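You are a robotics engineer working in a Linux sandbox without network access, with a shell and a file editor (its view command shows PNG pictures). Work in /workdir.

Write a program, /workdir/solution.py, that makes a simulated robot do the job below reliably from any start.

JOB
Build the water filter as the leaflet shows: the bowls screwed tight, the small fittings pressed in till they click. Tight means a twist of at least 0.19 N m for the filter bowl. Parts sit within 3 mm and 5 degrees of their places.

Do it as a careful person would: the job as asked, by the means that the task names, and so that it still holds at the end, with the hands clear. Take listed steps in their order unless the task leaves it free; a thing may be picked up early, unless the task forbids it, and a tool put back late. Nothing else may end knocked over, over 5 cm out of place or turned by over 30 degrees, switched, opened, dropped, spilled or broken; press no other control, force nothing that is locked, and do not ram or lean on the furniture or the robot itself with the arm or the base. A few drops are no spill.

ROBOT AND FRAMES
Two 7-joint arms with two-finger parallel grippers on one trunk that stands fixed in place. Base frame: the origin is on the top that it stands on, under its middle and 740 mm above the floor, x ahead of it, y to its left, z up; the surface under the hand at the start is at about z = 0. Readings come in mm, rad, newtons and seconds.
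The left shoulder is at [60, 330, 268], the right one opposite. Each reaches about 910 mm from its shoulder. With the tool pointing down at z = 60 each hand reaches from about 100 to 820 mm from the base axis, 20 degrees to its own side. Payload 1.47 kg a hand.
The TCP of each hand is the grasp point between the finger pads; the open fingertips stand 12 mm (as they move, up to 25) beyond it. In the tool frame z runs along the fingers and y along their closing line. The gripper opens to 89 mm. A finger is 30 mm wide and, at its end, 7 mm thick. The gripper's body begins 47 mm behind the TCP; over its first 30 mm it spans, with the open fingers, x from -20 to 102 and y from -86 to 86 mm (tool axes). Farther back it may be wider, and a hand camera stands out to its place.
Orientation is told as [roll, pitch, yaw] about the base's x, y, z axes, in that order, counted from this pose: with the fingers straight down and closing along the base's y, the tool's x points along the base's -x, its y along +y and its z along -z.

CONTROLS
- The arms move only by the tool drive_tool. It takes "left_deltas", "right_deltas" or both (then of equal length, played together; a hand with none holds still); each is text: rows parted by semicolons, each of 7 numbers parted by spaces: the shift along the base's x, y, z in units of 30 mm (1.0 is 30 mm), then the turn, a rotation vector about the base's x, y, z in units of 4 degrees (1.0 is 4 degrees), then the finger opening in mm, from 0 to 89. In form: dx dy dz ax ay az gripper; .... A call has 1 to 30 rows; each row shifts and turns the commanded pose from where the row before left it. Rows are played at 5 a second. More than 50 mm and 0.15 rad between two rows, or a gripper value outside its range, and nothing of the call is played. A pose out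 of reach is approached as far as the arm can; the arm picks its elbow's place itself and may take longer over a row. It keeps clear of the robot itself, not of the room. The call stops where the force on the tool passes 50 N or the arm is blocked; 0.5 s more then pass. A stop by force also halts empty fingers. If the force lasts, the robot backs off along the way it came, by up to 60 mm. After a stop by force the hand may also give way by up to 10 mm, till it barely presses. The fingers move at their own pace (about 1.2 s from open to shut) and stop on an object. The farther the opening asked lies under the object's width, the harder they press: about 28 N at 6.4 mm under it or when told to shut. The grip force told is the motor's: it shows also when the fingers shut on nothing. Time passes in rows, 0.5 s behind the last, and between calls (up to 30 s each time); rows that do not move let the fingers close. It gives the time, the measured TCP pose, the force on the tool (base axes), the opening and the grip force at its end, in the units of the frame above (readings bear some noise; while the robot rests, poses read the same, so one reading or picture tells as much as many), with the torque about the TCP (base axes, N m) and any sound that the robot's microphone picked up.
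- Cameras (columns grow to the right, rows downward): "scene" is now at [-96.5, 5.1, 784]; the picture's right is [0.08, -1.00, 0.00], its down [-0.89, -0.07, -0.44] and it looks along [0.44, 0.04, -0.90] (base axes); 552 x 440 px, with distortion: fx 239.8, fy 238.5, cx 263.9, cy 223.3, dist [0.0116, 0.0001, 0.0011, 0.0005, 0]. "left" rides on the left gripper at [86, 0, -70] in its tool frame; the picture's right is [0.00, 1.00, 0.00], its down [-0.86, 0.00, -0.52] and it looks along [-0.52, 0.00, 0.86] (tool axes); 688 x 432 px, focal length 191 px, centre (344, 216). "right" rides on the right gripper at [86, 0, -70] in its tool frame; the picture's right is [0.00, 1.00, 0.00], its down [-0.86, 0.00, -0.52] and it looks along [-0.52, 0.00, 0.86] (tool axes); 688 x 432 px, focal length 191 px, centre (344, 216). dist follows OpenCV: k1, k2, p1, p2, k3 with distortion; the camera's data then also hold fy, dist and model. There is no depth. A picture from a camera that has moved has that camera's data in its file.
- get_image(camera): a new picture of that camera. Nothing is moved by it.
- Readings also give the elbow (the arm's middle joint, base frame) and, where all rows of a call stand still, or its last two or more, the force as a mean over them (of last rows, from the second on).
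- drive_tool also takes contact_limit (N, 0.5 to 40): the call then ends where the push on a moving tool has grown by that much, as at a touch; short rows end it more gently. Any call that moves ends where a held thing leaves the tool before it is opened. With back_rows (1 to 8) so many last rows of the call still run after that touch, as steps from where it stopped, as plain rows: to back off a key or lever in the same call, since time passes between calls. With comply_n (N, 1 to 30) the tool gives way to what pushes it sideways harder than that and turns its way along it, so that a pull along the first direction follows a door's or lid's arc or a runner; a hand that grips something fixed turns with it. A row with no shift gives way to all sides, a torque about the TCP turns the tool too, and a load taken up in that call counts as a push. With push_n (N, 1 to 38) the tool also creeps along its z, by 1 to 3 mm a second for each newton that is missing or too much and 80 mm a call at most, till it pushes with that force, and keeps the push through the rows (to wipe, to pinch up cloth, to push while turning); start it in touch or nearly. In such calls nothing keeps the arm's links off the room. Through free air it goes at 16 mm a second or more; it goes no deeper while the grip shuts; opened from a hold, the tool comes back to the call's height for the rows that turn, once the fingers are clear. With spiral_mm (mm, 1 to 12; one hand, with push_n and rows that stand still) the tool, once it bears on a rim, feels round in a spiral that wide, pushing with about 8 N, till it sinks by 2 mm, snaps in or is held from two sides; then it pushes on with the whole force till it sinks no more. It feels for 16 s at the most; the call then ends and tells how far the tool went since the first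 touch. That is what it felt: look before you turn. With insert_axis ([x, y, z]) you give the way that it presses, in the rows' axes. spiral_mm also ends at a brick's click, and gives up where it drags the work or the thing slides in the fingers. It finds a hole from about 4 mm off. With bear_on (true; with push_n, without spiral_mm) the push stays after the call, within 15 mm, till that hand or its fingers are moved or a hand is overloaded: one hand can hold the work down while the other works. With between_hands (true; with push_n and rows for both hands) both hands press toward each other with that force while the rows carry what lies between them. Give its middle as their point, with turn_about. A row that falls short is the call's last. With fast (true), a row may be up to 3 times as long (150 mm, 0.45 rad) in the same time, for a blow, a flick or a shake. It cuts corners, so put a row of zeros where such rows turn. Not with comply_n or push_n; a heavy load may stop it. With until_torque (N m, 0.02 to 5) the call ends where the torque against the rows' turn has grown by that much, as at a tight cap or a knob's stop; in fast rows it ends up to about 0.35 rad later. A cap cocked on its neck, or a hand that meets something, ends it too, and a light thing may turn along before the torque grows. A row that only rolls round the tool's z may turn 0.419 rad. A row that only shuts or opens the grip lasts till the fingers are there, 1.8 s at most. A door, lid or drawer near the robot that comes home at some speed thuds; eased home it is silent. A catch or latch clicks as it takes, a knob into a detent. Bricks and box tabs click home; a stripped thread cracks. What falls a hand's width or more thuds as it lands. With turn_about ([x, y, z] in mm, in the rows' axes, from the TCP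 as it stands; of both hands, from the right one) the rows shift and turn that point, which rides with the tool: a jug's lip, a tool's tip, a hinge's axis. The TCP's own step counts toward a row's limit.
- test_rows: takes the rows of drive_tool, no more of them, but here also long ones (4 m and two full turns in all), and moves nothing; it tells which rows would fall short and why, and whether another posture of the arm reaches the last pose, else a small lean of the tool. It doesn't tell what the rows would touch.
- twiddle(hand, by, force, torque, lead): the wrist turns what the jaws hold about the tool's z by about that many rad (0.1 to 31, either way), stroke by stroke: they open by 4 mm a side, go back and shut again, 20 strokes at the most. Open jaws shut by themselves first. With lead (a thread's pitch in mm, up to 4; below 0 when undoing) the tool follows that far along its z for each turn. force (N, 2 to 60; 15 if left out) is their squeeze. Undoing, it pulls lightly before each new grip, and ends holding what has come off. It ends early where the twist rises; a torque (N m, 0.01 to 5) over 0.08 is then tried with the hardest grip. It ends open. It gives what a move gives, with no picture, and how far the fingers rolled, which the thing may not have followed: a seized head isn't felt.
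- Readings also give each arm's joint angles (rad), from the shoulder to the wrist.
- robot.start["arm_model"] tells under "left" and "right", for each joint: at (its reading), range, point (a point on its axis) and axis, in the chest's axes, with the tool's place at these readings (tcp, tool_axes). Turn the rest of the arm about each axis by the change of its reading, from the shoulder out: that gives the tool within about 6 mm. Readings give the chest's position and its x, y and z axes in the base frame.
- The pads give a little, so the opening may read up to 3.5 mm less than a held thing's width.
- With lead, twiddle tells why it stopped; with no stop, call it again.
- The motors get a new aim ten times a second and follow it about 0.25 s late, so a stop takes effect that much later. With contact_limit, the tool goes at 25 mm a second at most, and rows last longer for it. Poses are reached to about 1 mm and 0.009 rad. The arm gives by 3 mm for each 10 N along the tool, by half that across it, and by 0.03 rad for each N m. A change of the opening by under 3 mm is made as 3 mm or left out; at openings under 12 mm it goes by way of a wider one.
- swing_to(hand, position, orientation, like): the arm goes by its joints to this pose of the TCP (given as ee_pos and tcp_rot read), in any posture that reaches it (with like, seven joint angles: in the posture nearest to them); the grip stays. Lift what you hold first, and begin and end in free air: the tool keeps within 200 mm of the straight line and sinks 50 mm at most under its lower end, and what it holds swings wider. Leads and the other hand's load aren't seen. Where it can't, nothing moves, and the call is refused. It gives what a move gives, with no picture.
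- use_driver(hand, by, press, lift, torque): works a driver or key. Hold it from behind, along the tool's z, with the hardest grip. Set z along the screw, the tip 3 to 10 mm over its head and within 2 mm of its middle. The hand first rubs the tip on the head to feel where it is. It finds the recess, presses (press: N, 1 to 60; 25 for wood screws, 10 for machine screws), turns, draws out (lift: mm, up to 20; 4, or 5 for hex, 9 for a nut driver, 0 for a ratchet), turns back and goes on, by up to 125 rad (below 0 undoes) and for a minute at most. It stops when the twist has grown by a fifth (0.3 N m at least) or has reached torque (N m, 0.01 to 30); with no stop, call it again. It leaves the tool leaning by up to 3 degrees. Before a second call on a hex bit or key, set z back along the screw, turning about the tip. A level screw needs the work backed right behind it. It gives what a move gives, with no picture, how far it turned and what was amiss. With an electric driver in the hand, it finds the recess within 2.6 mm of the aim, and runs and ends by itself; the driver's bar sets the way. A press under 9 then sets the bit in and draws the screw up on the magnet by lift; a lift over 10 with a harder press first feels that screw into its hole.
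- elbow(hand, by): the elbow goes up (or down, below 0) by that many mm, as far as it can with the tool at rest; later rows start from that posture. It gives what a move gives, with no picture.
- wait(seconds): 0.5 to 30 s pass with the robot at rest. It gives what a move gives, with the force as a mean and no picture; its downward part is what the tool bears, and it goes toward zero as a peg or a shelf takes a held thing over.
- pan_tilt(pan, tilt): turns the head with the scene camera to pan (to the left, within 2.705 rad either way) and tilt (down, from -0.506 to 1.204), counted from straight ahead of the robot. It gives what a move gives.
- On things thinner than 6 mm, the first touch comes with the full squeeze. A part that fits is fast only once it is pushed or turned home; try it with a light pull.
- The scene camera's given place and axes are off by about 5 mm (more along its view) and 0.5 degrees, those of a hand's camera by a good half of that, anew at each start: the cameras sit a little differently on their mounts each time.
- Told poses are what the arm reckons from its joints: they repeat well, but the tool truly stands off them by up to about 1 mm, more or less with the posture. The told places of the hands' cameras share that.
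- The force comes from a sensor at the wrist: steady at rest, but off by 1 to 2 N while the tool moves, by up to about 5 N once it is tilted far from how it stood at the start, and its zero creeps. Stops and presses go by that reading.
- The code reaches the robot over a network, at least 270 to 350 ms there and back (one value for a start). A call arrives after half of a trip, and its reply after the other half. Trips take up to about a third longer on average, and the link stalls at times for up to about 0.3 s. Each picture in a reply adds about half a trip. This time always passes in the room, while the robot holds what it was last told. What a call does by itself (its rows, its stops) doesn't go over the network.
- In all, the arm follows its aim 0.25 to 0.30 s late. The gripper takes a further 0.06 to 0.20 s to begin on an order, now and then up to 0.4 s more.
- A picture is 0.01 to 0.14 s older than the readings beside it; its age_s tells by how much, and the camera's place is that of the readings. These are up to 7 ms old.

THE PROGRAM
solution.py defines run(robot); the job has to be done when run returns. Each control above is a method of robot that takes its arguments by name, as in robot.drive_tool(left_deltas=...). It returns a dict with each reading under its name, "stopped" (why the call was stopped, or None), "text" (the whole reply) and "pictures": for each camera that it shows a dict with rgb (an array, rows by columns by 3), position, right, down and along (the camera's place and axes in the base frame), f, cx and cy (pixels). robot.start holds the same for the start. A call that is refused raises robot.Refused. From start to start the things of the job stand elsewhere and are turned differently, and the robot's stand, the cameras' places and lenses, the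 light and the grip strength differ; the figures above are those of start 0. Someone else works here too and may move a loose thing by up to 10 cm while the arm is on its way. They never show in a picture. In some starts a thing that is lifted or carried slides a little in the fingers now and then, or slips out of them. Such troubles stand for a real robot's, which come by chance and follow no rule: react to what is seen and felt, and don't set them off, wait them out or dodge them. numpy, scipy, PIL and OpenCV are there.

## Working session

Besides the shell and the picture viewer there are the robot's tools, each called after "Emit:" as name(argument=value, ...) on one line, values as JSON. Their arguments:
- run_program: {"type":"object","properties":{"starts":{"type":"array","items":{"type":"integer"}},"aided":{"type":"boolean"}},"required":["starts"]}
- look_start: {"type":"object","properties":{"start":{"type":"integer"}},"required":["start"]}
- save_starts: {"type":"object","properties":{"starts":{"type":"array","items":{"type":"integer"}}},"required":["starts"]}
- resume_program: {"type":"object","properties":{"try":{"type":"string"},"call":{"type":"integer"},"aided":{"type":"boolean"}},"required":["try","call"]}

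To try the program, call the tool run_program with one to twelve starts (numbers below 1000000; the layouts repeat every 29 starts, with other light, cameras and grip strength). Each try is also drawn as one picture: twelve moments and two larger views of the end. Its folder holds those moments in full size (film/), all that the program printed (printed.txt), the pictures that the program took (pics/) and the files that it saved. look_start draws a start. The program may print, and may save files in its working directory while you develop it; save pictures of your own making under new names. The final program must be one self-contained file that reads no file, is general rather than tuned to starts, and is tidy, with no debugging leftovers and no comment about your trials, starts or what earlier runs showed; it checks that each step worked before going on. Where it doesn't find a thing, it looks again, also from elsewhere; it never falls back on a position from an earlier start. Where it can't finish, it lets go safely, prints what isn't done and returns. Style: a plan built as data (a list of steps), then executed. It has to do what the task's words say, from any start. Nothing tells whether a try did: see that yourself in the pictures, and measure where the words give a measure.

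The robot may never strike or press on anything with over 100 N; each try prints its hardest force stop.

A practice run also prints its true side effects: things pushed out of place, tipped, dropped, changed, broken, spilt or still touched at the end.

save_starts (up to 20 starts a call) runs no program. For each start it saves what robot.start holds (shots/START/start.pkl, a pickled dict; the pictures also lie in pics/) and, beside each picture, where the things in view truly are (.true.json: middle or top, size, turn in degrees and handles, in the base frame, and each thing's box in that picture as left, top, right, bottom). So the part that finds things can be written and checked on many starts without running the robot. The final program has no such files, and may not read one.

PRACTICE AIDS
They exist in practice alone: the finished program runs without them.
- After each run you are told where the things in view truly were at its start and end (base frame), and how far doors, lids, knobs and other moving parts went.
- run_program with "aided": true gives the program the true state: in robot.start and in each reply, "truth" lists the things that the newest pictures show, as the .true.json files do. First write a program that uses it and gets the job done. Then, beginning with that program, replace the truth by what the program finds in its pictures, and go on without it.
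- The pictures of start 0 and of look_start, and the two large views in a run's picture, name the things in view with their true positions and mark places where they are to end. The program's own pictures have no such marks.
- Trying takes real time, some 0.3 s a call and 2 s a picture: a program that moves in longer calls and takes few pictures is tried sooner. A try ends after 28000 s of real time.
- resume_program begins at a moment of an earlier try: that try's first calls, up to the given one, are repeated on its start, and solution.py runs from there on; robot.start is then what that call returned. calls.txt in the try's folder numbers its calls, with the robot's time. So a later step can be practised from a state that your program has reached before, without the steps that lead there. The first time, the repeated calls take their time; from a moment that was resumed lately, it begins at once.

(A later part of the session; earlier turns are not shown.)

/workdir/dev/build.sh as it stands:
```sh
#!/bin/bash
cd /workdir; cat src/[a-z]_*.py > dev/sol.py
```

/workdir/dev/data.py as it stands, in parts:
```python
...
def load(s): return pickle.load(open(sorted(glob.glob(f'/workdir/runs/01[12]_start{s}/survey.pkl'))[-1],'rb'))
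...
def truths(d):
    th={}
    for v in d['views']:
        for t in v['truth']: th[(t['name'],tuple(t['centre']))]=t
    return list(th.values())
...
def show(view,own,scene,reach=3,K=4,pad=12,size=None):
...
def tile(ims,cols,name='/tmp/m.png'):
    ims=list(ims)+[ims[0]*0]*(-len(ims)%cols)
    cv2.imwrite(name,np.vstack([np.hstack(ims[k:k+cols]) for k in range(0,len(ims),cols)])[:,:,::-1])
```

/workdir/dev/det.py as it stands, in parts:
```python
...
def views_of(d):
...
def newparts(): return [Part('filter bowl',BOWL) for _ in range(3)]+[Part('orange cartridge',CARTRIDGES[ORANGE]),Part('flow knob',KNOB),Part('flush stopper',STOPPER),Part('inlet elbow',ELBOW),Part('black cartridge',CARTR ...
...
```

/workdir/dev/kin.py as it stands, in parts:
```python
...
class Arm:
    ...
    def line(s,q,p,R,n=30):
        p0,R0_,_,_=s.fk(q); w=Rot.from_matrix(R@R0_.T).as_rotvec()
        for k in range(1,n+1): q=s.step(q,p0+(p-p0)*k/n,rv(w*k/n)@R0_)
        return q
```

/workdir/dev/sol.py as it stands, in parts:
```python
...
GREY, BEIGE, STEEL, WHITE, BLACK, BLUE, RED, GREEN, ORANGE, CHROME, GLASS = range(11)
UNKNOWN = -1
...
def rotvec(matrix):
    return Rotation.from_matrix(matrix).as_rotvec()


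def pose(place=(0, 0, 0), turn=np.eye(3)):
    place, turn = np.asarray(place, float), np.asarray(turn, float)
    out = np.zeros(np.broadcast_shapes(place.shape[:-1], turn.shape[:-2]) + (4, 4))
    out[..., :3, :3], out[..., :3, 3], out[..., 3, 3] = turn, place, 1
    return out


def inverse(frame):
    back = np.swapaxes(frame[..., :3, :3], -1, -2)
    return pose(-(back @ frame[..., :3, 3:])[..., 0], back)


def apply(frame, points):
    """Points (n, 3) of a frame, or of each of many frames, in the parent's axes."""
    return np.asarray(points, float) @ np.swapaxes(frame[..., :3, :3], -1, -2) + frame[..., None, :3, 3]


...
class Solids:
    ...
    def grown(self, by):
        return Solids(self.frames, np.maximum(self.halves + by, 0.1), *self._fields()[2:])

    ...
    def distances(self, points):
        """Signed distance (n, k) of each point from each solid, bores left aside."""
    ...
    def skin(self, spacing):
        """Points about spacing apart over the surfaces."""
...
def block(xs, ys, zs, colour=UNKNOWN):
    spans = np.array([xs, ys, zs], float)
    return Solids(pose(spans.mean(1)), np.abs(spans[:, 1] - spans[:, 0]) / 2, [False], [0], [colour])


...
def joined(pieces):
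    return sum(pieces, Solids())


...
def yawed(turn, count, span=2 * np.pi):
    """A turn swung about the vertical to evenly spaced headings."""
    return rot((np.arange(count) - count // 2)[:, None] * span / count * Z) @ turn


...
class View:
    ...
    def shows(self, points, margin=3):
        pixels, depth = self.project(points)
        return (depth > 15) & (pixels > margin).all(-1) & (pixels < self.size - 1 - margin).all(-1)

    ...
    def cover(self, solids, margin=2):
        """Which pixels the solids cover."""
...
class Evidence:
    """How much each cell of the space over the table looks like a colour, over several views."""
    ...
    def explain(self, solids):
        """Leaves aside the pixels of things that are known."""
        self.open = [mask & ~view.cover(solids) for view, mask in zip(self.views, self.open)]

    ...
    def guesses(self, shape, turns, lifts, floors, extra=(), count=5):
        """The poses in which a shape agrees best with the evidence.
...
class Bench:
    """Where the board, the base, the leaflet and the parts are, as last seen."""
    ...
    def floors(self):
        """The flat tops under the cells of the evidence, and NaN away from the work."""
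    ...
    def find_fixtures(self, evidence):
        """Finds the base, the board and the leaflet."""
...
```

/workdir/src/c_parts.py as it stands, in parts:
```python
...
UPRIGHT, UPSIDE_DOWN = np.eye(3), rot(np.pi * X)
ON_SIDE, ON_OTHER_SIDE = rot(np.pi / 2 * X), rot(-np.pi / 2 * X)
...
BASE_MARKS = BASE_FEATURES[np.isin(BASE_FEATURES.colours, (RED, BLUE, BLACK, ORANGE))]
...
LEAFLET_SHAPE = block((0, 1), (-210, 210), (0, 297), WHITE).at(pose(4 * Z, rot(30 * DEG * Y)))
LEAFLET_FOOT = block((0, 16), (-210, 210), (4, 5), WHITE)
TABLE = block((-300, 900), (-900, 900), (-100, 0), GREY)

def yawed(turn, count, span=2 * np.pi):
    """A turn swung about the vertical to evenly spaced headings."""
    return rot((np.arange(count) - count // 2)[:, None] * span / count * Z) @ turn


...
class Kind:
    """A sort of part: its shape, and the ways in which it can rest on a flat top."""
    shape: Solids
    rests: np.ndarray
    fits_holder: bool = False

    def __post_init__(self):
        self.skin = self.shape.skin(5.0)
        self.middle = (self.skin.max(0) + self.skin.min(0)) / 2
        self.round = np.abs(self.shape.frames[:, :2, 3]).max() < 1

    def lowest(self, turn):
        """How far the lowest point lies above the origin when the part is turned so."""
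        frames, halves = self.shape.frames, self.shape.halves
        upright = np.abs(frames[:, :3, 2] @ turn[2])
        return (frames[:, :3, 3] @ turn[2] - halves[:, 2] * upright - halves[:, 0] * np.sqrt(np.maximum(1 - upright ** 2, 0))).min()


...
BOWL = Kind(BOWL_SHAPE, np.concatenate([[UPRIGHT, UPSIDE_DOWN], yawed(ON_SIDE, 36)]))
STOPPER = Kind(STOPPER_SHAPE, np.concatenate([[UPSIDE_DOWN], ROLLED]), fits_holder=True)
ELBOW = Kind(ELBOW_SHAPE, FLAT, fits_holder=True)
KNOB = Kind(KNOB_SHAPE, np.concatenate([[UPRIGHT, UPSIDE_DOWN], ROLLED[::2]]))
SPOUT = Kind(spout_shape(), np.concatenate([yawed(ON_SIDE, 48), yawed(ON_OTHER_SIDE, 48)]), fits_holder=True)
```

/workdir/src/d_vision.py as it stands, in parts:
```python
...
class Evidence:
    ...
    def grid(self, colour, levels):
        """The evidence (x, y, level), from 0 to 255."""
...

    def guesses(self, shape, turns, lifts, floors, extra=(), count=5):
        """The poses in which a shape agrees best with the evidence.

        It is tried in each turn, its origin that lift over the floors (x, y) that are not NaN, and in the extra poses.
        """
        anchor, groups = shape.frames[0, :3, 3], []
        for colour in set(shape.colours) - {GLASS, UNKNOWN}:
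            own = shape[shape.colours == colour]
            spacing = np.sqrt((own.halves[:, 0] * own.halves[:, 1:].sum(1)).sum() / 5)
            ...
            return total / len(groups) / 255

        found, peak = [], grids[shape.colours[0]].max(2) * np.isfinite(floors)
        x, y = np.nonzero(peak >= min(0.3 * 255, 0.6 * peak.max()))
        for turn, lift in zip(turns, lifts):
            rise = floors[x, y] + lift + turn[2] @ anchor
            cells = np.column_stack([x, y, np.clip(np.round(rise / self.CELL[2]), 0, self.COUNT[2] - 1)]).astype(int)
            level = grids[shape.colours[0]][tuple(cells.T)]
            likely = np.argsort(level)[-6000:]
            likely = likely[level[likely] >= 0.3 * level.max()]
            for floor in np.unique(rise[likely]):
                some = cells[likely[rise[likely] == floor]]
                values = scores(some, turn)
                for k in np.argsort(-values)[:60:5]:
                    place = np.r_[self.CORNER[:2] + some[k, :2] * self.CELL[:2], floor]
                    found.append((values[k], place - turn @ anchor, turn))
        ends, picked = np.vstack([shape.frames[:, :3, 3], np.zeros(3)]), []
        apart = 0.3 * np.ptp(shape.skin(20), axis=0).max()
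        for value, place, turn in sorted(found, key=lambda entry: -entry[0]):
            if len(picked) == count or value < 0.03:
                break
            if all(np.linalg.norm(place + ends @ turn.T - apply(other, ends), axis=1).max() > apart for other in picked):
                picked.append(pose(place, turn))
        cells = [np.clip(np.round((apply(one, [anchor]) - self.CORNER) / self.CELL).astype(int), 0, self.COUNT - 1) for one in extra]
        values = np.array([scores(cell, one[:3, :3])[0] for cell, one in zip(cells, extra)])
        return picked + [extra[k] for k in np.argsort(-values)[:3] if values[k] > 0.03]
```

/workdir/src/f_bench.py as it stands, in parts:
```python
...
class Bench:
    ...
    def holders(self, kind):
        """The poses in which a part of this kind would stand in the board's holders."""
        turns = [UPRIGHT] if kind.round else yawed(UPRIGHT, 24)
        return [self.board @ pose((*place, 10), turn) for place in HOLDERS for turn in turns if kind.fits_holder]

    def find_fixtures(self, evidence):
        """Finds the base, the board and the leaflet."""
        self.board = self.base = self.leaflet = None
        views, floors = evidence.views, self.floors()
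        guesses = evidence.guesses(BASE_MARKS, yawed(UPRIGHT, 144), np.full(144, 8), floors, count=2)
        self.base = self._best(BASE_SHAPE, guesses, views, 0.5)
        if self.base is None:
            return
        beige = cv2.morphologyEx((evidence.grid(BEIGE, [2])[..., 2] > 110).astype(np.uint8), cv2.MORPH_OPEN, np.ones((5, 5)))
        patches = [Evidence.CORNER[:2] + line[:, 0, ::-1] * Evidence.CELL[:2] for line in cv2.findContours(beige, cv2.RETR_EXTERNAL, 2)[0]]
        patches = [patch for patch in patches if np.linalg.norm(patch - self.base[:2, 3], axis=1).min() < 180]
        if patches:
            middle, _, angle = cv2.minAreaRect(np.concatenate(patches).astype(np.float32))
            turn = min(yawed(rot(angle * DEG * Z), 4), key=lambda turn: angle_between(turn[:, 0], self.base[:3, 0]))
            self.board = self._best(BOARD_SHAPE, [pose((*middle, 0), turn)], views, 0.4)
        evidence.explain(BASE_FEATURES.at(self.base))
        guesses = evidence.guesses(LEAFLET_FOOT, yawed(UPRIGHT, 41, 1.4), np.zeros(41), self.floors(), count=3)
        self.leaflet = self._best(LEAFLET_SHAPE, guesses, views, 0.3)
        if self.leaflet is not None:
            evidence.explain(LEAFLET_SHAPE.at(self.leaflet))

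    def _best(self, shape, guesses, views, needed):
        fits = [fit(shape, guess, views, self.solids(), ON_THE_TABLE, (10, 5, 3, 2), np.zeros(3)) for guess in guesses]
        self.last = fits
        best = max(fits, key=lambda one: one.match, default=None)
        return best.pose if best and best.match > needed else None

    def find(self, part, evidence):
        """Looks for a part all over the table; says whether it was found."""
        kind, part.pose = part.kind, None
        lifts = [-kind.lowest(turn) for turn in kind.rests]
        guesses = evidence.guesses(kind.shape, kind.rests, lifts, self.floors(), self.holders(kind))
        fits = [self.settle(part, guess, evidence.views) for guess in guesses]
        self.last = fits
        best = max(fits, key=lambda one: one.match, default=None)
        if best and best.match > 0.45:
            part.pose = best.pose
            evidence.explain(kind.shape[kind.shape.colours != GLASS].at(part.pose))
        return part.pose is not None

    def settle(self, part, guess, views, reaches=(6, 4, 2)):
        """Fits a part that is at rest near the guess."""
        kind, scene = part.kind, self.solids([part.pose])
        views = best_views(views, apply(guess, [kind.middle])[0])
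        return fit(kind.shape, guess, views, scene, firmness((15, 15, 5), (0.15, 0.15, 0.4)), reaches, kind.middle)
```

```bash
cd /workdir/dev; cat > t11.py <<'E'
from lab import *
for s in (6,22):
    d=load(s); views,_=views_of(d); b=Bench(newparts()); ev=Evidence(views); b.find_fixtures(ev); t=[t for t in truths(d) if 'leaf' in t['name']][0]; R=rot(Z*(t['yaw']+90)*DEG); L=pose(np.r_[t['centre'][:2],0]-96*R[:,0],R)
    ev=Evidence(views); ev.explain(BASE_FEATURES.at(b.base))
    for g in ev.guesses(LEAFLET_FOOT, yawed(UPRIGHT, 41, 1.4), np.zeros(41), b.floors(), count=3): E=inverse(L)@g; print(s,E[:3,3],rotvec(E[:3,:3])[2]/DEG)
k=CARTRIDGES[WHITE]; R=rot(Z*0)@ON_SIDE; p=pose(np.array([75,-98,17.4])-R@k.middle,R)
ims=[]
for w in views:
    if w.shows(p[:3,3]):
        im=w.rgb.copy(); m=w.cover(MAST,0); im[m&~(cv2.erode(m.astype(np.uint8),np.ones((3,3)))>0)]=(255,255,0); w.rgb=im; ims.append(show(w,k.shape.at(p),TABLE,pad=45,size=420))
tile(ims,4)
E
python3 t11.py
```

```text
6 [ 54. -88.   0.] 0.0
6 [189.37  62.58   0.  ] 17.60797126499603
6 [54.   52.73  0.  ] 1.9564412516662253
22 [  5.69 -22.25   0.  ] 0.8257650066649002
22 [174.92  27.31   0.  ] -5.043558748333776
22 [  60.68 -140.01    0.  ] -5.043558748333776
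```

View /tmp/m.png

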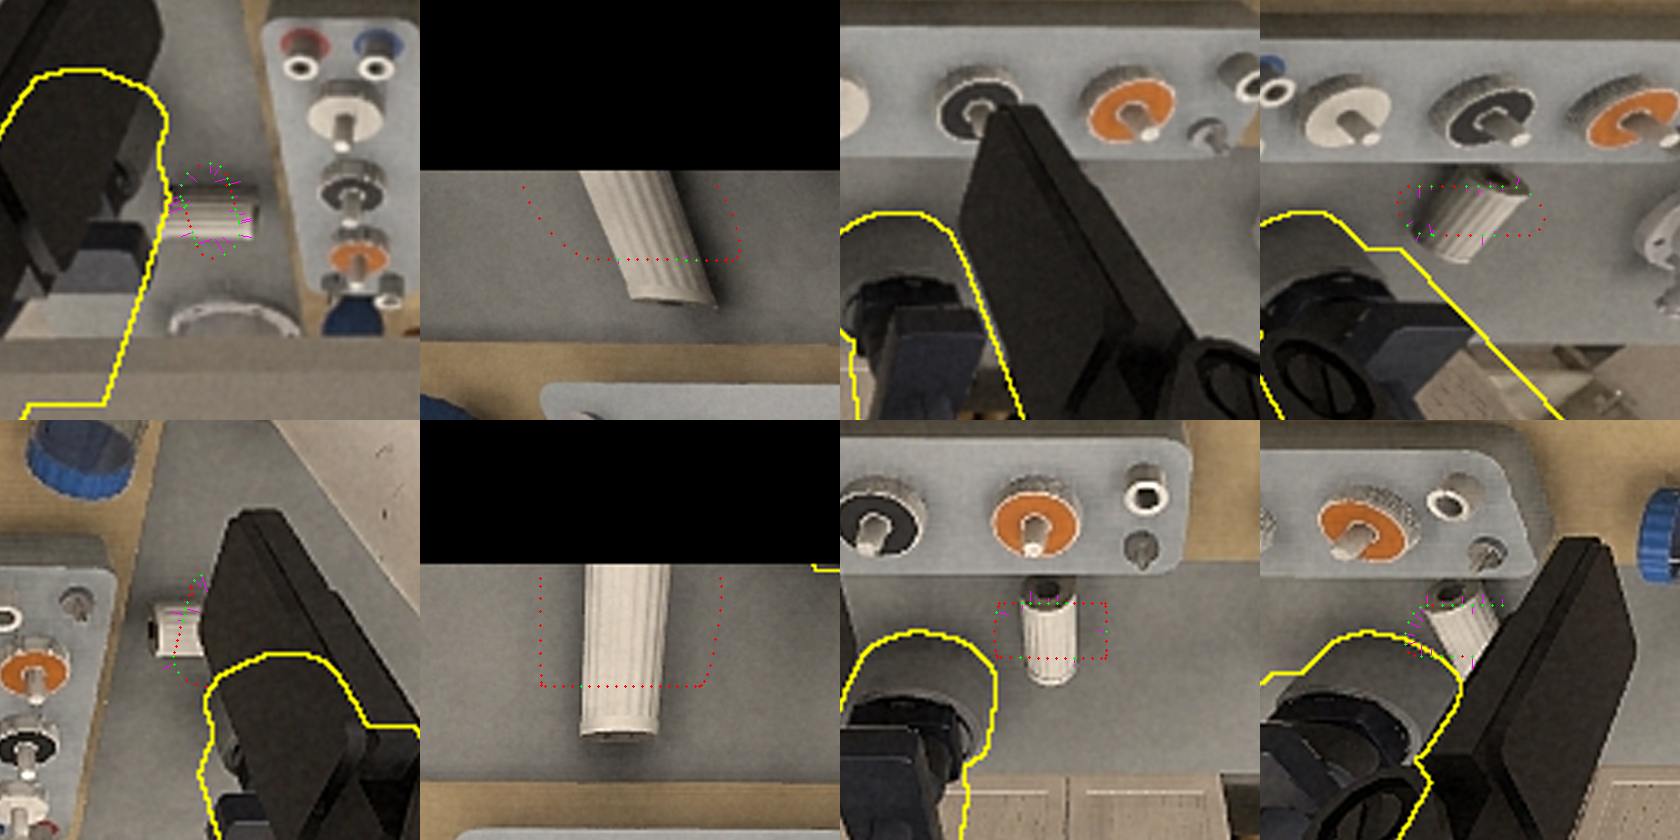

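```bash
cd /workdir; python3 - <<'E'
s=open('src/c_parts.py').read()
s=s.replace("LEAFLET_FOOT = block((0, 16), (-210, 210), (4, 5), WHITE)","LEAFLET_CORNERS = joined(block((0, 20), (side * 185, side * 210), (2, 7), WHITE) for side in (-1, 1))")
open('src/c_parts.py','w').write(s)
s=open('src/f_bench.py').read()
s=s.replace("evidence.guesses(LEAFLET_FOOT, yawed(UPRIGHT, 41, 1.4), np.zeros(41), self.floors(), count=3)","evidence.guesses(LEAFLET_CORNERS, yawed(UPRIGHT, 61, 1.2), np.zeros(61), self.floors(), count=3)")
open('src/f_bench.py','w').write(s)
s=open('src/d_vision.py').read()
s=s.replace("[-6000:]","[-12000:]").replace("apart = 0.3 * np.ptp(shape.skin(20), axis=0).max()","apart = min(0.3 * np.ptp(shape.skin(20), axis=0).max(), 35)")
open('src/d_vision.py','w').write(s)
E
cd dev; ./build.sh; (python3 det.py 0 1 3 4 6 7 > /tmp/a.txt 2>&1 &  python3 det.py 12 13 18 19 21 22 9 > /tmp/b.txt 2>&1; wait); cat /tmp/a.txt /tmp/b.txt | sed 's/cam.*leaf/leaf/; s/| bow.*| whi/| whi/'; python3 -c "
import pickle;d=pickle.load(open('../shots/0/start.pkl','rb'));print(d['arm_model']['left']['range'],d['arm_model']['right']['range'])"; cat ../runs/010_start22/printed.txt | head -60
```

```text
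0 leaf None [13, 27, 14] t 11.2
     | whi -0.8,-0.1,-2.1 t1 89/51/33/37/46 | !!spo 0.9,0.3,-3.1 t1 54/54/41/54/62/71/63/45 t 15.7
1 leaf None [9, 8, 13] t 10.9
     | whi 0.8,-0.6,0.2 t1 92/54/43/45/38 | spo 0.8,1.3,-2.0 t3 57/31/52/41/49/57/46/52 t 12.3
3 leaf None [7, 9, 15] t 12.9
     | whi -0.5,0.3,0.2 t0 81/29/43/67/27 | !!spo 1.0,-0.0,-3.7 t1 55/37/38/52/36/74/61/53 t 16.5
4 leaf [95.93  0.35] [55, 5, 9] t 10.5
     | whi -2.1,-1.1,-0.6 t1 87/33/37/19/27 | !!spo 0.2,0.4,-3.3 t0 29/28/29/56/31/64/40/47 t 10.1
6 leaf None [11, 13, 13] t 9.2
     | whi -1.1,-0.2,-1.6 t0 89/37/34/42/29 | !!spo 169.0,-1.3,-67.0 t85 51/53/54/60/57/56/44/51 t 11.0
7 leaf None [14, 16, 8] t 10.0
     | whi 0.2,0.8,0.1 t1 79/46/51/41/63 | spo -0.7,0.7,-0.1 t2 51/53/52/34/57/66/52/48 t 11.8
12 leaf None [10, 15, 12] t 12.0
     | whi 0.4,-0.3,0.2 t1 82/46/35/21/32 | spo 0.1,-0.9,-2.3 t1 58/37/36/52/42/74/41/61 t 12.8
13 leaf None [14, 16, 16] t 10.4
     | whi 0.8,-1.0,0.3 t0 84/52/52/49/36 | !!spo -0.2,5.1,-1.0 t3 51/44/55/54/48/57/52/44 t 12.5
18 leaf None [7, 10, 16] t 10.9
     | whi -0.1,0.2,-0.9 t2 83/21/34/22/49 | spo 0.4,0.1,0.8 t1 39/43/46/41/35/59/50/40 t 17.7
19 leaf None [13, 4, 14] t 9.6
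     | whi 0.7,0.5,-0.2 t1 89/34/41/45/44 | spo 0.0,0.1,-1.7 t1 48/44/44/29/48/67/54/47 t 13.1
21 leaf [96.71 -0.27] [15, 75, 11] t 9.7
     | whi -0.3,-0.2,-0.2 t0 94/27/22/30/20 | spo 0.4,-0.6,-1.0 t1 38/24/19/36/32/68/56/38 t 10.3
22 leaf None [13, 16, 10] t 10.7
     | whi -0.7,0.6,-0.2 t0 31/25/34/84/39 | !!spo 191.7,63.4,-65.9 t89 52/46/59/51/28/59/49/42 t 11.8
9 leaf None [9, 9, 12] t 9.2
     | whi 0.1,0.5,0.1 t1 93/22/20/27/29 | !!spo -1.0,-0.1,-3.5 t2 26/39/45/32/28/62/59/47 t 13.1
[[-3.05433, 3.05433], [-2.02458, 2.05949], [-3.05433, 3.05433], [-0.05236, 3.15905], [-3.05433, 3.05433], [-1.65806, 3.10669], [-3.05433, 3.05433]] [[-3.05433, 3.05433], [-2.02458, 2.05949], [-3.05433, 3.05433], [-0.05236, 3.15905], [-3.05433, 3.05433], [-1.65806, 3.10669], [-3.05433, 3.05433]]
swing dq 4.75 dt 6.4 err 0.02 6.4 [250.1, 560.3, 330.1] [-0.2  0.2 -0.2] F [0.2, 0.0, 0.1] M [0.01, 0.02, 0.0] 88.7 
swing dq 2.25 dt 4.0 err 0.02 10.4 [307.9, 259.9, 170.1] [ -0.1   0.2 -90.1] F [0.0, 0.0, 0.1] M [0.0, 0.0, 0.0] 88.7 
[308. 260.  30.]
d 13.1 [307.7, 259.5, 53.9] [ -0.1   0.2 -90.1] F [-0.2, 0.1, 0.1] M [-0.01, -0.02, 0.0] 52.1 
c 14.8 [307.7, 259.6, 54.2] [ -0.1   0.2 -90. ] F [-0.4, 0.1, 0.8] M [-0.01, -0.02, 0.0] 35.5 
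u 16.0 [307.9, 259.3, 119.1] [ -0.1   0.1 -90.1] F [0.1, -0.1, -0.5] M [0.01, 0.01, 0.0] 35.5 
o 18.3 [208.1, 126.6, 119.5] [  0.1   0.  -90. ] F [0.0, 0.0, -0.1] M [-0.01, 0.01, 0.0] 35.5 
o 19.4 [208.2, 127.3, 100.2] [  0.1  -0.1 -90. ] F [-0.1, 0.2, 0.1] M [-0.03, -0.03, 0.0] 35.5 
   T [(' elbow', [208.0, 127.0, 76.0], -90.0, 0)]
r99 21.3 [208.2, 127.2, 99.0] [  0.1  -0.1 -90. ] F [0.0, 0.2, 0.1] M [-0.03, -0.01, 0.0] 35.5 
r98 22.3 [208.3, 127.0, 97.9] [  0.1  -0.1 -90. ] F [0.0, 0.2, 0.1] M [-0.04, 0.0, 0.0] 35.5 
r97 23.4 [208.4, 126.9, 96.9] [  0.1  -0.1 -90. ] F [0.0, 0.0, 0.1] M [-0.01, 0.0, 0.0] 35.5 
r96 24.4 [208.2, 126.7, 96.1] [  0.1  -0.1 -90. ] F [-0.4, -0.5, 0.9] M [-0.03, 0.0, -0.01] 35.5 
r95 25.4 [208.3, 126.8, 94.9] [  0.1  -0.1 -90. ] F [-0.5, -0.4, 0.4] M [-0.03, 0.02, -0.01] 35.5 
r94 26.4 [208.1, 126.7, 93.8] [  0.1  -0.1 -90. ] F [-0.1, 0.1, -0.1] M [-0.02, -0.02, 0.0] 35.5 
r93 27.4 [208.3, 126.8, 92.6] [  0.1  -0.1 -90. ] F [-0.1, 0.1, -0.1] M [-0.02, -0.01, 0.01] 35.5 
r92 28.5 [208.2, 126.6, 91.6] [  0.1  -0.1 -90. ] F [-0.2, 0.3, -0.1] M [-0.05, -0.03, 0.0] 35.5 
r91 29.5 [208.0, 126.6, 90.7] [  0.1  -0.1 -90. ] F [-0.1, 0.1, -0.3] M [-0.02, -0.02, 0.0] 35.5 
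r90 30.5 [208.0, 126.7, 90.7] [  0.1  -0.1 -90. ] F [-0.2, 0.1, 0.0] M [-0.01, -0.04, 0.0] 35.5 
r89 31.5 [208.1, 126.9, 89.1] [  0.1  -0.1 -90. ] F [-0.1, 0.1, 0.0] M [-0.01, -0.01, 0.0] 35.5 
r88 32.6 [208.0, 126.8, 88.0] [  0.1  -0.1 -90. ] F [-0.2, -0.1, 0.0] M [-0.01, -0.02, 0.0] 35.5 
r87 33.6 [208.1, 126.9, 87.5] [  0.1  -0.1 -90. ] F [-0.4, 0.0, 0.6] M [-0.03, -0.05, -0.01] 35.5 
r86 34.6 [208.1, 126.9, 87.4] [  0.1  -0.1 -90. ] F [-0.6, -0.8, 2.7] M [-0.05, -0.04, -0.01] 35.5 
r85 35.7 [208.1, 127.0, 87.4] [  0.1  -0.2 -90.1] F [-1.0, -1.8, 4.6] M [-0.09, -0.05, -0.03] 35.5 
r84 36.7 [208.1, 127.0, 87.3] [  0.2  -0.2 -90.1] F [-1.4, -2.7, 6.6] M [-0.15, -0.05, -0.04] 35.5 
r83 37.7 [208.0, 127.1, 87.3] [  0.2  -0.2 -90.1] F [-1.9, -3.9, 8.8] M [-0.16, -0.07, -0.05] 35.5 
r82 38.8 [208.0, 127.1, 87.3] [  0.2  -0.2 -90.2] F [-2.3, -5.0, 11.0] M [-0.2, -0.08, -0.06] 35.5 
r81 39.8 [208.0, 127.2, 87.2] [  0.2  -0.2 -90.2] F [-2.6, -6.1, 13.1] M [-0.22, -0.07, -0.07] 35.5 
r80 40.8 [208.0, 127.2, 87.2] [  0.3  -0.2 -90.2] F [-3.2, -7.3, 15.1] M [-0.25, -0.11, -0.08] 35.5 
r79 41.8 [207.9, 127.3, 87.1] [  0.3  -0.2 -90.2] F [-3.5, -8.5, 17.2] M [-0.26, -0.11, -0.1] 35.5 
r78 42.9 [208.0, 127.1, 86.0] [  0.2  -0.2 -90.2] F [-3.8, -10.0, 18.4] M [-0.19, -0.04, -0.1] 35.5 ['heard: snap']
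   T [(' elbow', [208.0, 127.0, 62.0], -90.0, 0), ('r base', [196.0, -15.0, 39.0], -90.0, 0)]
relax 44.4 [208.0, 127.0, 86.0] [  0.3  -0.1 -90. ] F [-0.3, 0.2, 0.7] M [-0.04, -0.16, 0.04] 35.5 
pull 45.9 [208.0, 127.0, 86.0] [  0.2  -0.1 -90. ] F [0.0, 1.2, -2.3] M [0.0, -0.11, 0.02] 35.5 
pull 46.9 [208.0, 127.0, 86.0] [  0.2  -0.1 -90. ] F [0.6, 3.2, -7.1] M [0.03, -0.12, 0.01] 35.5 
   T [(' elbow', [208.0, 127.0, 62.0], -90.0, 0), ('r base', [196.0, -15.0, 39.0], -90.0, 0)]
relax 48.4 [208.0, 127.0, 86.0] [  0.2  -0.1 -90. ] F [-0.6, -0.4, -0.6] M [-0.05, -0.09, -0.01] 35.5 
twist 49.4 [208.2, 126.9, 86.0] [  0.   -0.1 -85.3] F [0.0, -0.6, 0.0] M [-0.06, 0.02, -0.01] 35.5 ['heard: pop']
   T [(' elbow', [208.0, 127.0, 62.0], -86.0, 0), ('r base', [196.0, -15.0, 39.0], -90.0, 0)]
twist 50.8 [208.0, 127.2, 86.0] [  0.1  -0.1 -89.9] F [-0.2, 0.2, -0.2] M [-0.03, -0.03, 0.0] 35.5 
open 52.3 [208.0, 127.1, 85.9] [  0.1  -0.1 -89.9] F [-0.1, 0.2, 0.0] M [-0.03, -0.02, 0.0] 50.0 ['heard: snap']
up 53.7 [207.2, 126.9, 166.0] [  0.1  -0.1 -89.9] F [-0.2, 0.2, -0.3] M [-0.04, -0.02, -0.01] 50.0 
   T [(' elbow', [208.0, 127.0, 62.0], -91.0, 0), ('r base', [196.0, -15.0, 39.0], -90.0, 0)]
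```

```bash
cd /workdir; python3 - <<'E'
s=open('src/c_parts.py').read()
a=s.index('LEAFLET_CORNERS'); b=s.index('TABLE =')
s=s[:a]+s[b:]
s=s.replace('''def yawed(''','''# Groups (colour, points, weight) of points that show a colour, or do not; the search goes by the anchor.
Pattern = namedtuple("Pattern", "groups anchor")
LEAFLET_PATTERN = Pattern([(WHITE, np.linspace((7, -200, 5), (7, 200, 5), 21), 1.0),
                           (WHITE, np.linspace((-7, -200, 3), (-7, 200, 3), 21), -1.0),
                           (WHITE, np.array([(10, -219, 6), (10, 219, 6)]), -0.3)], np.array([7, 0, 5]))


def pattern_of(shape):
    groups, colours = [], [colour for colour in dict.fromkeys(shape.colours) if colour not in (GLASS, UNKNOWN)]
    for colour in colours:
        own = shape[shape.colours == colour]
        spacing = np.sqrt((own.halves[:, 0] * own.halves[:, 1:].sum(1)).sum() / 5)
        outer = own.grown(8).skin(1.5 * spacing)
        groups += [(colour, own.grown(-2).skin(spacing), 1 / len(colours)),
                   (colour, outer[own.distances(outer).min(1) > 6], -0.7 / len(colours))]
    return Pattern(groups, shape.frames[0, :3, 3])


def yawed(''')
s=s.replace("        self.skin = self.shape.skin(5.0)\n","        self.skin, self.pattern = self.shape.skin(5.0), pattern_of(self.shape)\n")
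open('src/c_parts.py','w').write(s)
s=open('src/d_vision.py').read()
a=s.index('    def guesses(')
s=s[:a]+'''    def guesses(self, pattern, turns, lifts, floors, extra=(), count=5):
        """The poses in which a pattern agrees best with the evidence.

        It is tried in each turn, its origin that lift over the floors (x, y) that are not NaN, and in the extra poses.
        """
        points = np.vstack([group[1] for group in pattern.groups])
        tops = [(points @ turn[2]).max() + lift + np.nanmax(floors) for turn, lift in zip(turns, lifts)]
        top = max(tops + [apply(one, points)[:, 2].max() for one in extra])
        levels = range(min(int(top / self.CELL[2]) + 2, self.COUNT[2]))
        grids = {colour: self.grid(colour, levels) for colour in {group[0] for group in pattern.groups}}
        found, main = [], grids[pattern.groups[0][0]]
        peak = main.max(2) * np.isfinite(floors)
        x, y = np.nonzero((peak >= min(0.3 * 255, 0.6 * peak.max())) & np.isfinite(floors))
        for turn, lift in zip(turns, lifts):
            rise = floors[x, y] + lift + turn[2] @ pattern.anchor
            cells = np.column_stack([x, y, np.clip(np.round(rise / self.CELL[2]), 0, self.COUNT[2] - 1)]).astype(int)
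            level = main[tuple(cells.T)]
            likely = np.argsort(level)[-15000:]
            likely = likely[level[likely] >= 0.3 * level.max()]
            for height in np.unique(rise[likely]):
                some = cells[likely[rise[likely] == height]]
                values = self._scores(pattern, grids, some, turn)
                for k in np.argsort(-values)[:60:5]:
                    place = np.r_[self.CORNER[:2] + some[k, :2] * self.CELL[:2], height]
                    found.append((values[k], place - turn @ pattern.anchor, turn))
        picked, ends = [], np.array([pattern.anchor, points.mean(0), np.zeros(3)])
        apart = min(0.22 * np.ptp(points, axis=0).max(), 30)
        for value, place, turn in sorted(found, key=lambda entry: -entry[0]):
            if len(picked) == count or value < 0.03:
                break
            if all(np.linalg.norm(place + ends @ turn.T - apply(other, ends), axis=1).max() > apart for other in picked):
                picked.append(pose(place, turn))
        cells = [np.round((apply(one, [pattern.anchor]) - self.CORNER) / self.CELL).astype(int) for one in extra]
        values = np.array([self._scores(pattern, grids, cell, one[:3, :3])[0] for cell, one in zip(cells, extra)])
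        return picked + [extra[k] for k in np.argsort(-values)[:3] if values[k] > 0.03]

    def _scores(self, pattern, grids, cells, turn):
        total, strides = 0, np.array([self.COUNT[1] * self.COUNT[2], self.COUNT[2], 1])
        for colour, points, weight in pattern.groups:
            steps = np.round((points - pattern.anchor) @ turn.T / self.CELL).astype(int)
            steps[:, 2] = np.clip(steps[:, 2], -cells[:, 2].min(), self.COUNT[2] - 1 - cells[:, 2].max())
            total = total + weight * grids[colour].take((cells @ strides)[:, None] + steps @ strides, mode="clip").mean(1)
        return total / 255
'''
open('src/d_vision.py','w').write(s)
s=open('src/f_bench.py').read()
s=s.replace("guesses(BASE_MARKS,","guesses(pattern_of(BASE_MARKS),").replace("guesses(LEAFLET_CORNERS,","guesses(LEAFLET_PATTERN,").replace("guesses(kind.shape,","guesses(kind.pattern,")
open('src/f_bench.py','w').write(s)
E
cd dev; ./build.sh; (python3 det.py 0 1 3 4 6 7 > /tmp/a.txt 2>&1 &  python3 det.py 12 13 18 19 21 22 9 > /tmp/b.txt 2>&1; wait); cat /tmp/a.txt /tmp/b.txt | sed 's/cam.*leaf/leaf/; s/| [a-z]* [-0-9.,]* t[0-9]* [0-9/]* //g'
```

```text
0 leaf [96.55 -0.34] [11, 62, 16] t 10.1
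     | !!spo 0.9,0.3,-3.1 t1 38/36/36/30/41/71/63/59 t 9.5
1 leaf [96.25  0.27] [7, 62, 11] t 9.0
     t 11.6
3 leaf [95.85  0.51] [9, 17, 63] t 9.9
     | !!sto -0.2,2.6,-3.1 t3 94/90/50/53/47 | !!spo 1.0,-0.0,-3.7 t1 36/35/32/29/43/74/61/53 t 10.6
4 leaf None [8, 8, 8] t 11.7
     | !!bow 0.7,-0.8,-3.4 t0 86/48/73/87/36 | !!spo 0.2,0.4,-3.3 t0 42/44/43/41/45/64/40/41 t 14.2
6 leaf None [9, 8, 29] t 9.1
     | !!elb -2.4,-1.9,-0.1 t0 33/74/42/43/50 | !!spo 149.2,-0.3,-64.8 t84 51/53/57/51/58/56/44/51 t 11.6
7 leaf [96.41  0.71] [30, 26, 51] t 9.2
     t 9.9
12 leaf None [15, 22, 20] t 10.7
     | !!sto 0.8,0.6,-3.2 t2 92/50/94/54/56 t 11.2
13 leaf [96.55  0.25] [71, 43, 39] t 9.0
     | !!spo -0.2,5.1,-1.0 t3 38/30/15/28/35/57/52/44 t 13.2
18 leaf [96.43 -0.25] [65, 22, 46] t 10.3
     | !!ora -0.4,-0.1,-3.3 t1 91/91/56/91/28 t 12.8
19 leaf [95.89  0.59] [68, 7, 43] t 12.3
     t 10.4
21 leaf None [11, 13, 7] t 9.7
     | !!elb -0.5,-0.1,-0.8 t6 84/54/54/51/65 t 11.3
22 leaf [97.03  0.93] [40, 61, 23] t 9.3
     | rtridge MISSING 17/31/31/25/18 t 11.3
9 leaf None [9, 9, 8] t 9.6
     | !!spo -1.0,-0.1,-3.5 t2 26/39/45/32/28/62/59/47 t 12.1
```

```bash
cd /workdir/dev; cat > t11.py <<'E'
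from lab import *
ims=[]
for s in (4,6,12,21):
    d=load(s); views,_=views_of(d); b=Bench(newparts()); ev=Evidence(views); c=np.array([t['centre'] for t in truths(d) if 'base' in t['name']][0]); b.base=pose((c[0],c[1],8)); b.board=pose((c[0]+62,c[1],0))
    g=ev.grid(WHITE,[1])[...,1]; im=cv2.resize(np.dstack([g]*3),None,fx=2,fy=2)
    for k,q in enumerate(ev.guesses(LEAFLET_PATTERN, yawed(UPRIGHT, 61, 1.2), np.zeros(61), b.floors(), count=3)):
        p=((apply(q,[(0,-210,0),(0,210,0)])-ev.CORNER)/ev.CELL*2)[:,1::-1].astype(int); cv2.line(im,p[0],p[1],[(255,0,0),(0,255,0),(0,0,255)][k],1)
    ims.append(im[::-1,::-1][:300].copy())
tile(ims,2)
E
python3 t11.py
```

```text
(no output)
```

View /tmp/m.png

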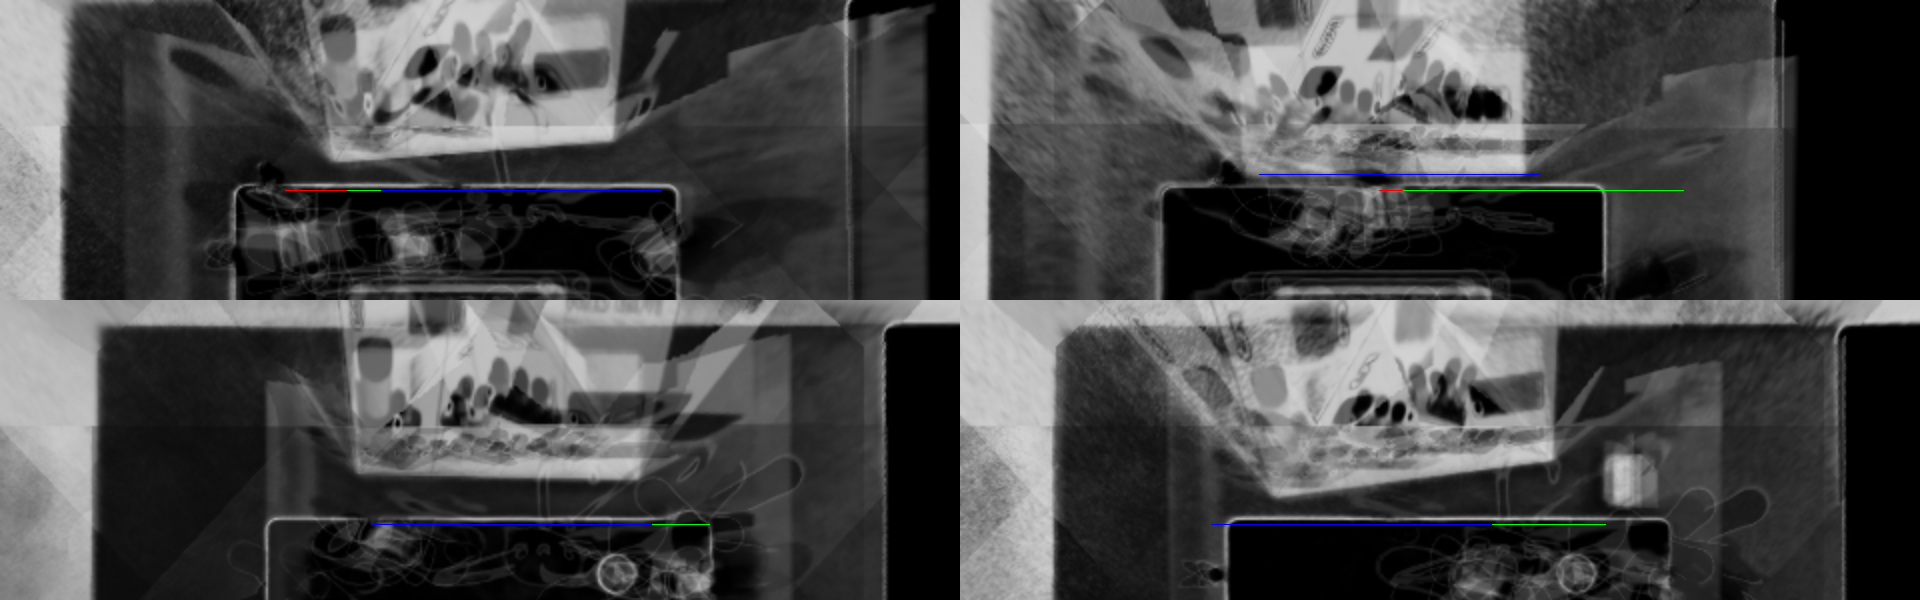

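```bash
cd /workdir; python3 - <<'E'
s=open('src/c_parts.py').read()
s=s.replace("[(WHITE, np.linspace((7, -200, 5), (7, 200, 5), 21), 1.0),","[(WHITE, np.array([(x, y, 5) for x in (7, 13, 19) for y in range(-200, 201, 25)]), 1.0),")
s=s.replace("np.array([(10, -219, 6), (10, 219, 6)]), -0.3)]","np.array([(8, -219, 5), (8, 219, 5)]), -0.15)]")
open('src/c_parts.py','w').write(s)
s=open('src/f_bench.py').read()
a=s.index('        guesses = evidence.guesses(kind.pattern'); b=s.index('        self.last = fits\n        best = max(fits, key=lambda one: one.match, default=None)\n        if best and best.match > 0.45')
s=s[:a]+'''        fits = []
        for guess in evidence.guesses(kind.pattern, kind.rests, lifts, self.floors(), self.holders(kind), 14):
            if len(fits) >= 6 and max(one.match for one in fits) > kind.sure:
                break
            fits.append(self.settle(part, guess, evidence.views))
'''+s[b:]
open('src/f_bench.py','w').write(s)
s=open('src/c_parts.py').read()
s=s.replace("    fits_holder: bool = False\n","    fits_holder: bool = False\n    sure: float = 0.75\n").replace("fits_holder=True)\n","fits_holder=True)\n").replace("yawed(ON_OTHER_SIDE, 48)]), fits_holder=True)","yawed(ON_OTHER_SIDE, 48)]), fits_holder=True, sure=0.5)")
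open('src/c_parts.py','w').write(s)
s=open('src/d_vision.py').read()
s=s.replace("return picked + [extra[k] for k in np.argsort(-values)[:3] if values[k] > 0.03]","return [extra[k] for k in np.argsort(-values)[:3] if values[k] > 0.03] + picked")
open('src/d_vision.py','w').write(s)
E
cd dev; ./build.sh; (python3 det.py 0 1 3 4 6 7 > /tmp/a.txt 2>&1 &  python3 det.py 12 13 18 19 21 22 9 > /tmp/b.txt 2>&1; wait); cat /tmp/a.txt /tmp/b.txt | sed 's/cam.*leaf/leaf/; s/| [a-r]... *[-0-9.,]* t[0-9]* [0-9/]* //g; s/| sto [-0-9.,]* t[0-9]* [0-9/]* //g'
```

```text
0 leaf [96.55 -0.34] [62, 51, 49] t 10.7
     | whi -0.8,-0.1,-2.1 t1 89/48/47/64/31/35 | !!spo 0.9,0.3,-3.1 t1 71/63/59/38/36/36 t 12.1
1 leaf [96.31  0.44] [61, 49, 41] t 11.5
     | whi 0.8,-0.6,0.2 t1 92/22/28/41/27/11 | spo 0.8,1.3,-2.0 t3 57/46/52/32/26/35 t 11.3
3 leaf [95.9   0.45] [64, 47, 46] t 9.5
     | !!sto -0.2,2.6,-3.1 t3 94/90/50/53/47/65 | whi -0.5,0.3,0.2 t0 81/27/67/27/28/21 | !!spo 1.0,-0.0,-3.7 t1 74/61/53/36/35/32 t 10.5
4 leaf [96.62  0.7 ] [58, 38, 35] t 9.3
     | !!bow 0.7,-0.8,-3.4 t0 86/48/73/87/36/36 | whi -2.1,-1.1,-0.6 t1 87/18/37/22/27/30 | !!spo 0.2,0.4,-3.3 t0 64/40/47/29/28/29 t 10.5
6 leaf [98.27  0.48] [55, 23, 25] t 9.4
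     | !!elb -2.3,-2.0,-0.2 t1 76/52/40/43/27/34 | whi -1.1,-0.2,-1.6 t0 37/89/37/35/21/40 | spo -0.5,0.8,-0.2 t3 56/44/48/36/30/38 t 11.0
7 leaf [96.41  0.71] [51, 37, 43] t 8.8
     | whi 0.2,0.8,0.1 t1 79/53/28/63/42/35 | spo -0.7,0.7,-0.1 t2 66/52/48/32/29/32 t 10.1
12 leaf [95.97  1.2 ] [72, 41, 43] t 11.3
     | !!sto 0.8,0.6,-3.2 t2 92/50/94/54/56/91 | whi 0.4,-0.3,0.2 t1 82/40/55/37/21/29 | spo 0.1,-0.9,-2.3 t1 74/41/61/25/41/28 t 13.8
13 leaf [96.58  0.24] [71, 40, 38] t 9.8
     | whi 0.8,-1.0,0.3 t0 84/24/20/17/41/47 | !!spo -0.2,5.1,-1.0 t3 57/52/44/38/31/15 t 11.8
18 leaf [96.59 -8.27] [50, 46, 54] t 9.8
     | !!ora -0.4,-0.1,-3.3 t1 91/91/56/91/28/30 | whi -0.1,0.2,-0.9 t2 83/39/31/21/22/30 | spo 0.4,0.1,0.8 t1 59/40/50/48/31/38 t 10.4
19 leaf [95.89  0.59] [68, 43, 45] t 9.7
     | whi 0.7,0.5,-0.2 t1 89/32/11/12/31/23 | spo 0.0,0.1,-1.7 t1 67/54/54/40/32/31 t 11.4
21 leaf [96.71 -0.26] [74, 46, 45] t 10.5
     | !!elb -0.5,-0.1,-0.8 t6 84/54/54/51/65/54 | whi -0.3,-0.2,-0.2 t0 94/27/22/30/22/20 | spo 0.4,-0.6,-1.0 t1 68/56/38/38/24/19 t 10.2
22 leaf [97.06  0.95] [62, 33, 38] t 9.4
     | whi -0.7,0.6,-0.2 t0 17/31/31/25/24/18/84 | spo -0.1,1.8,-0.3 t2 59/49/42/31/27/35 t 9.7
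9 leaf [96.24  0.71] [71, 46, 41] t 9.0
     | whi 0.1,0.5,0.1 t1 93/47/9/28/25/46 | !!spo -1.0,-0.1,-3.5 t2 62/59/47/26/38/40 t 11.3
```

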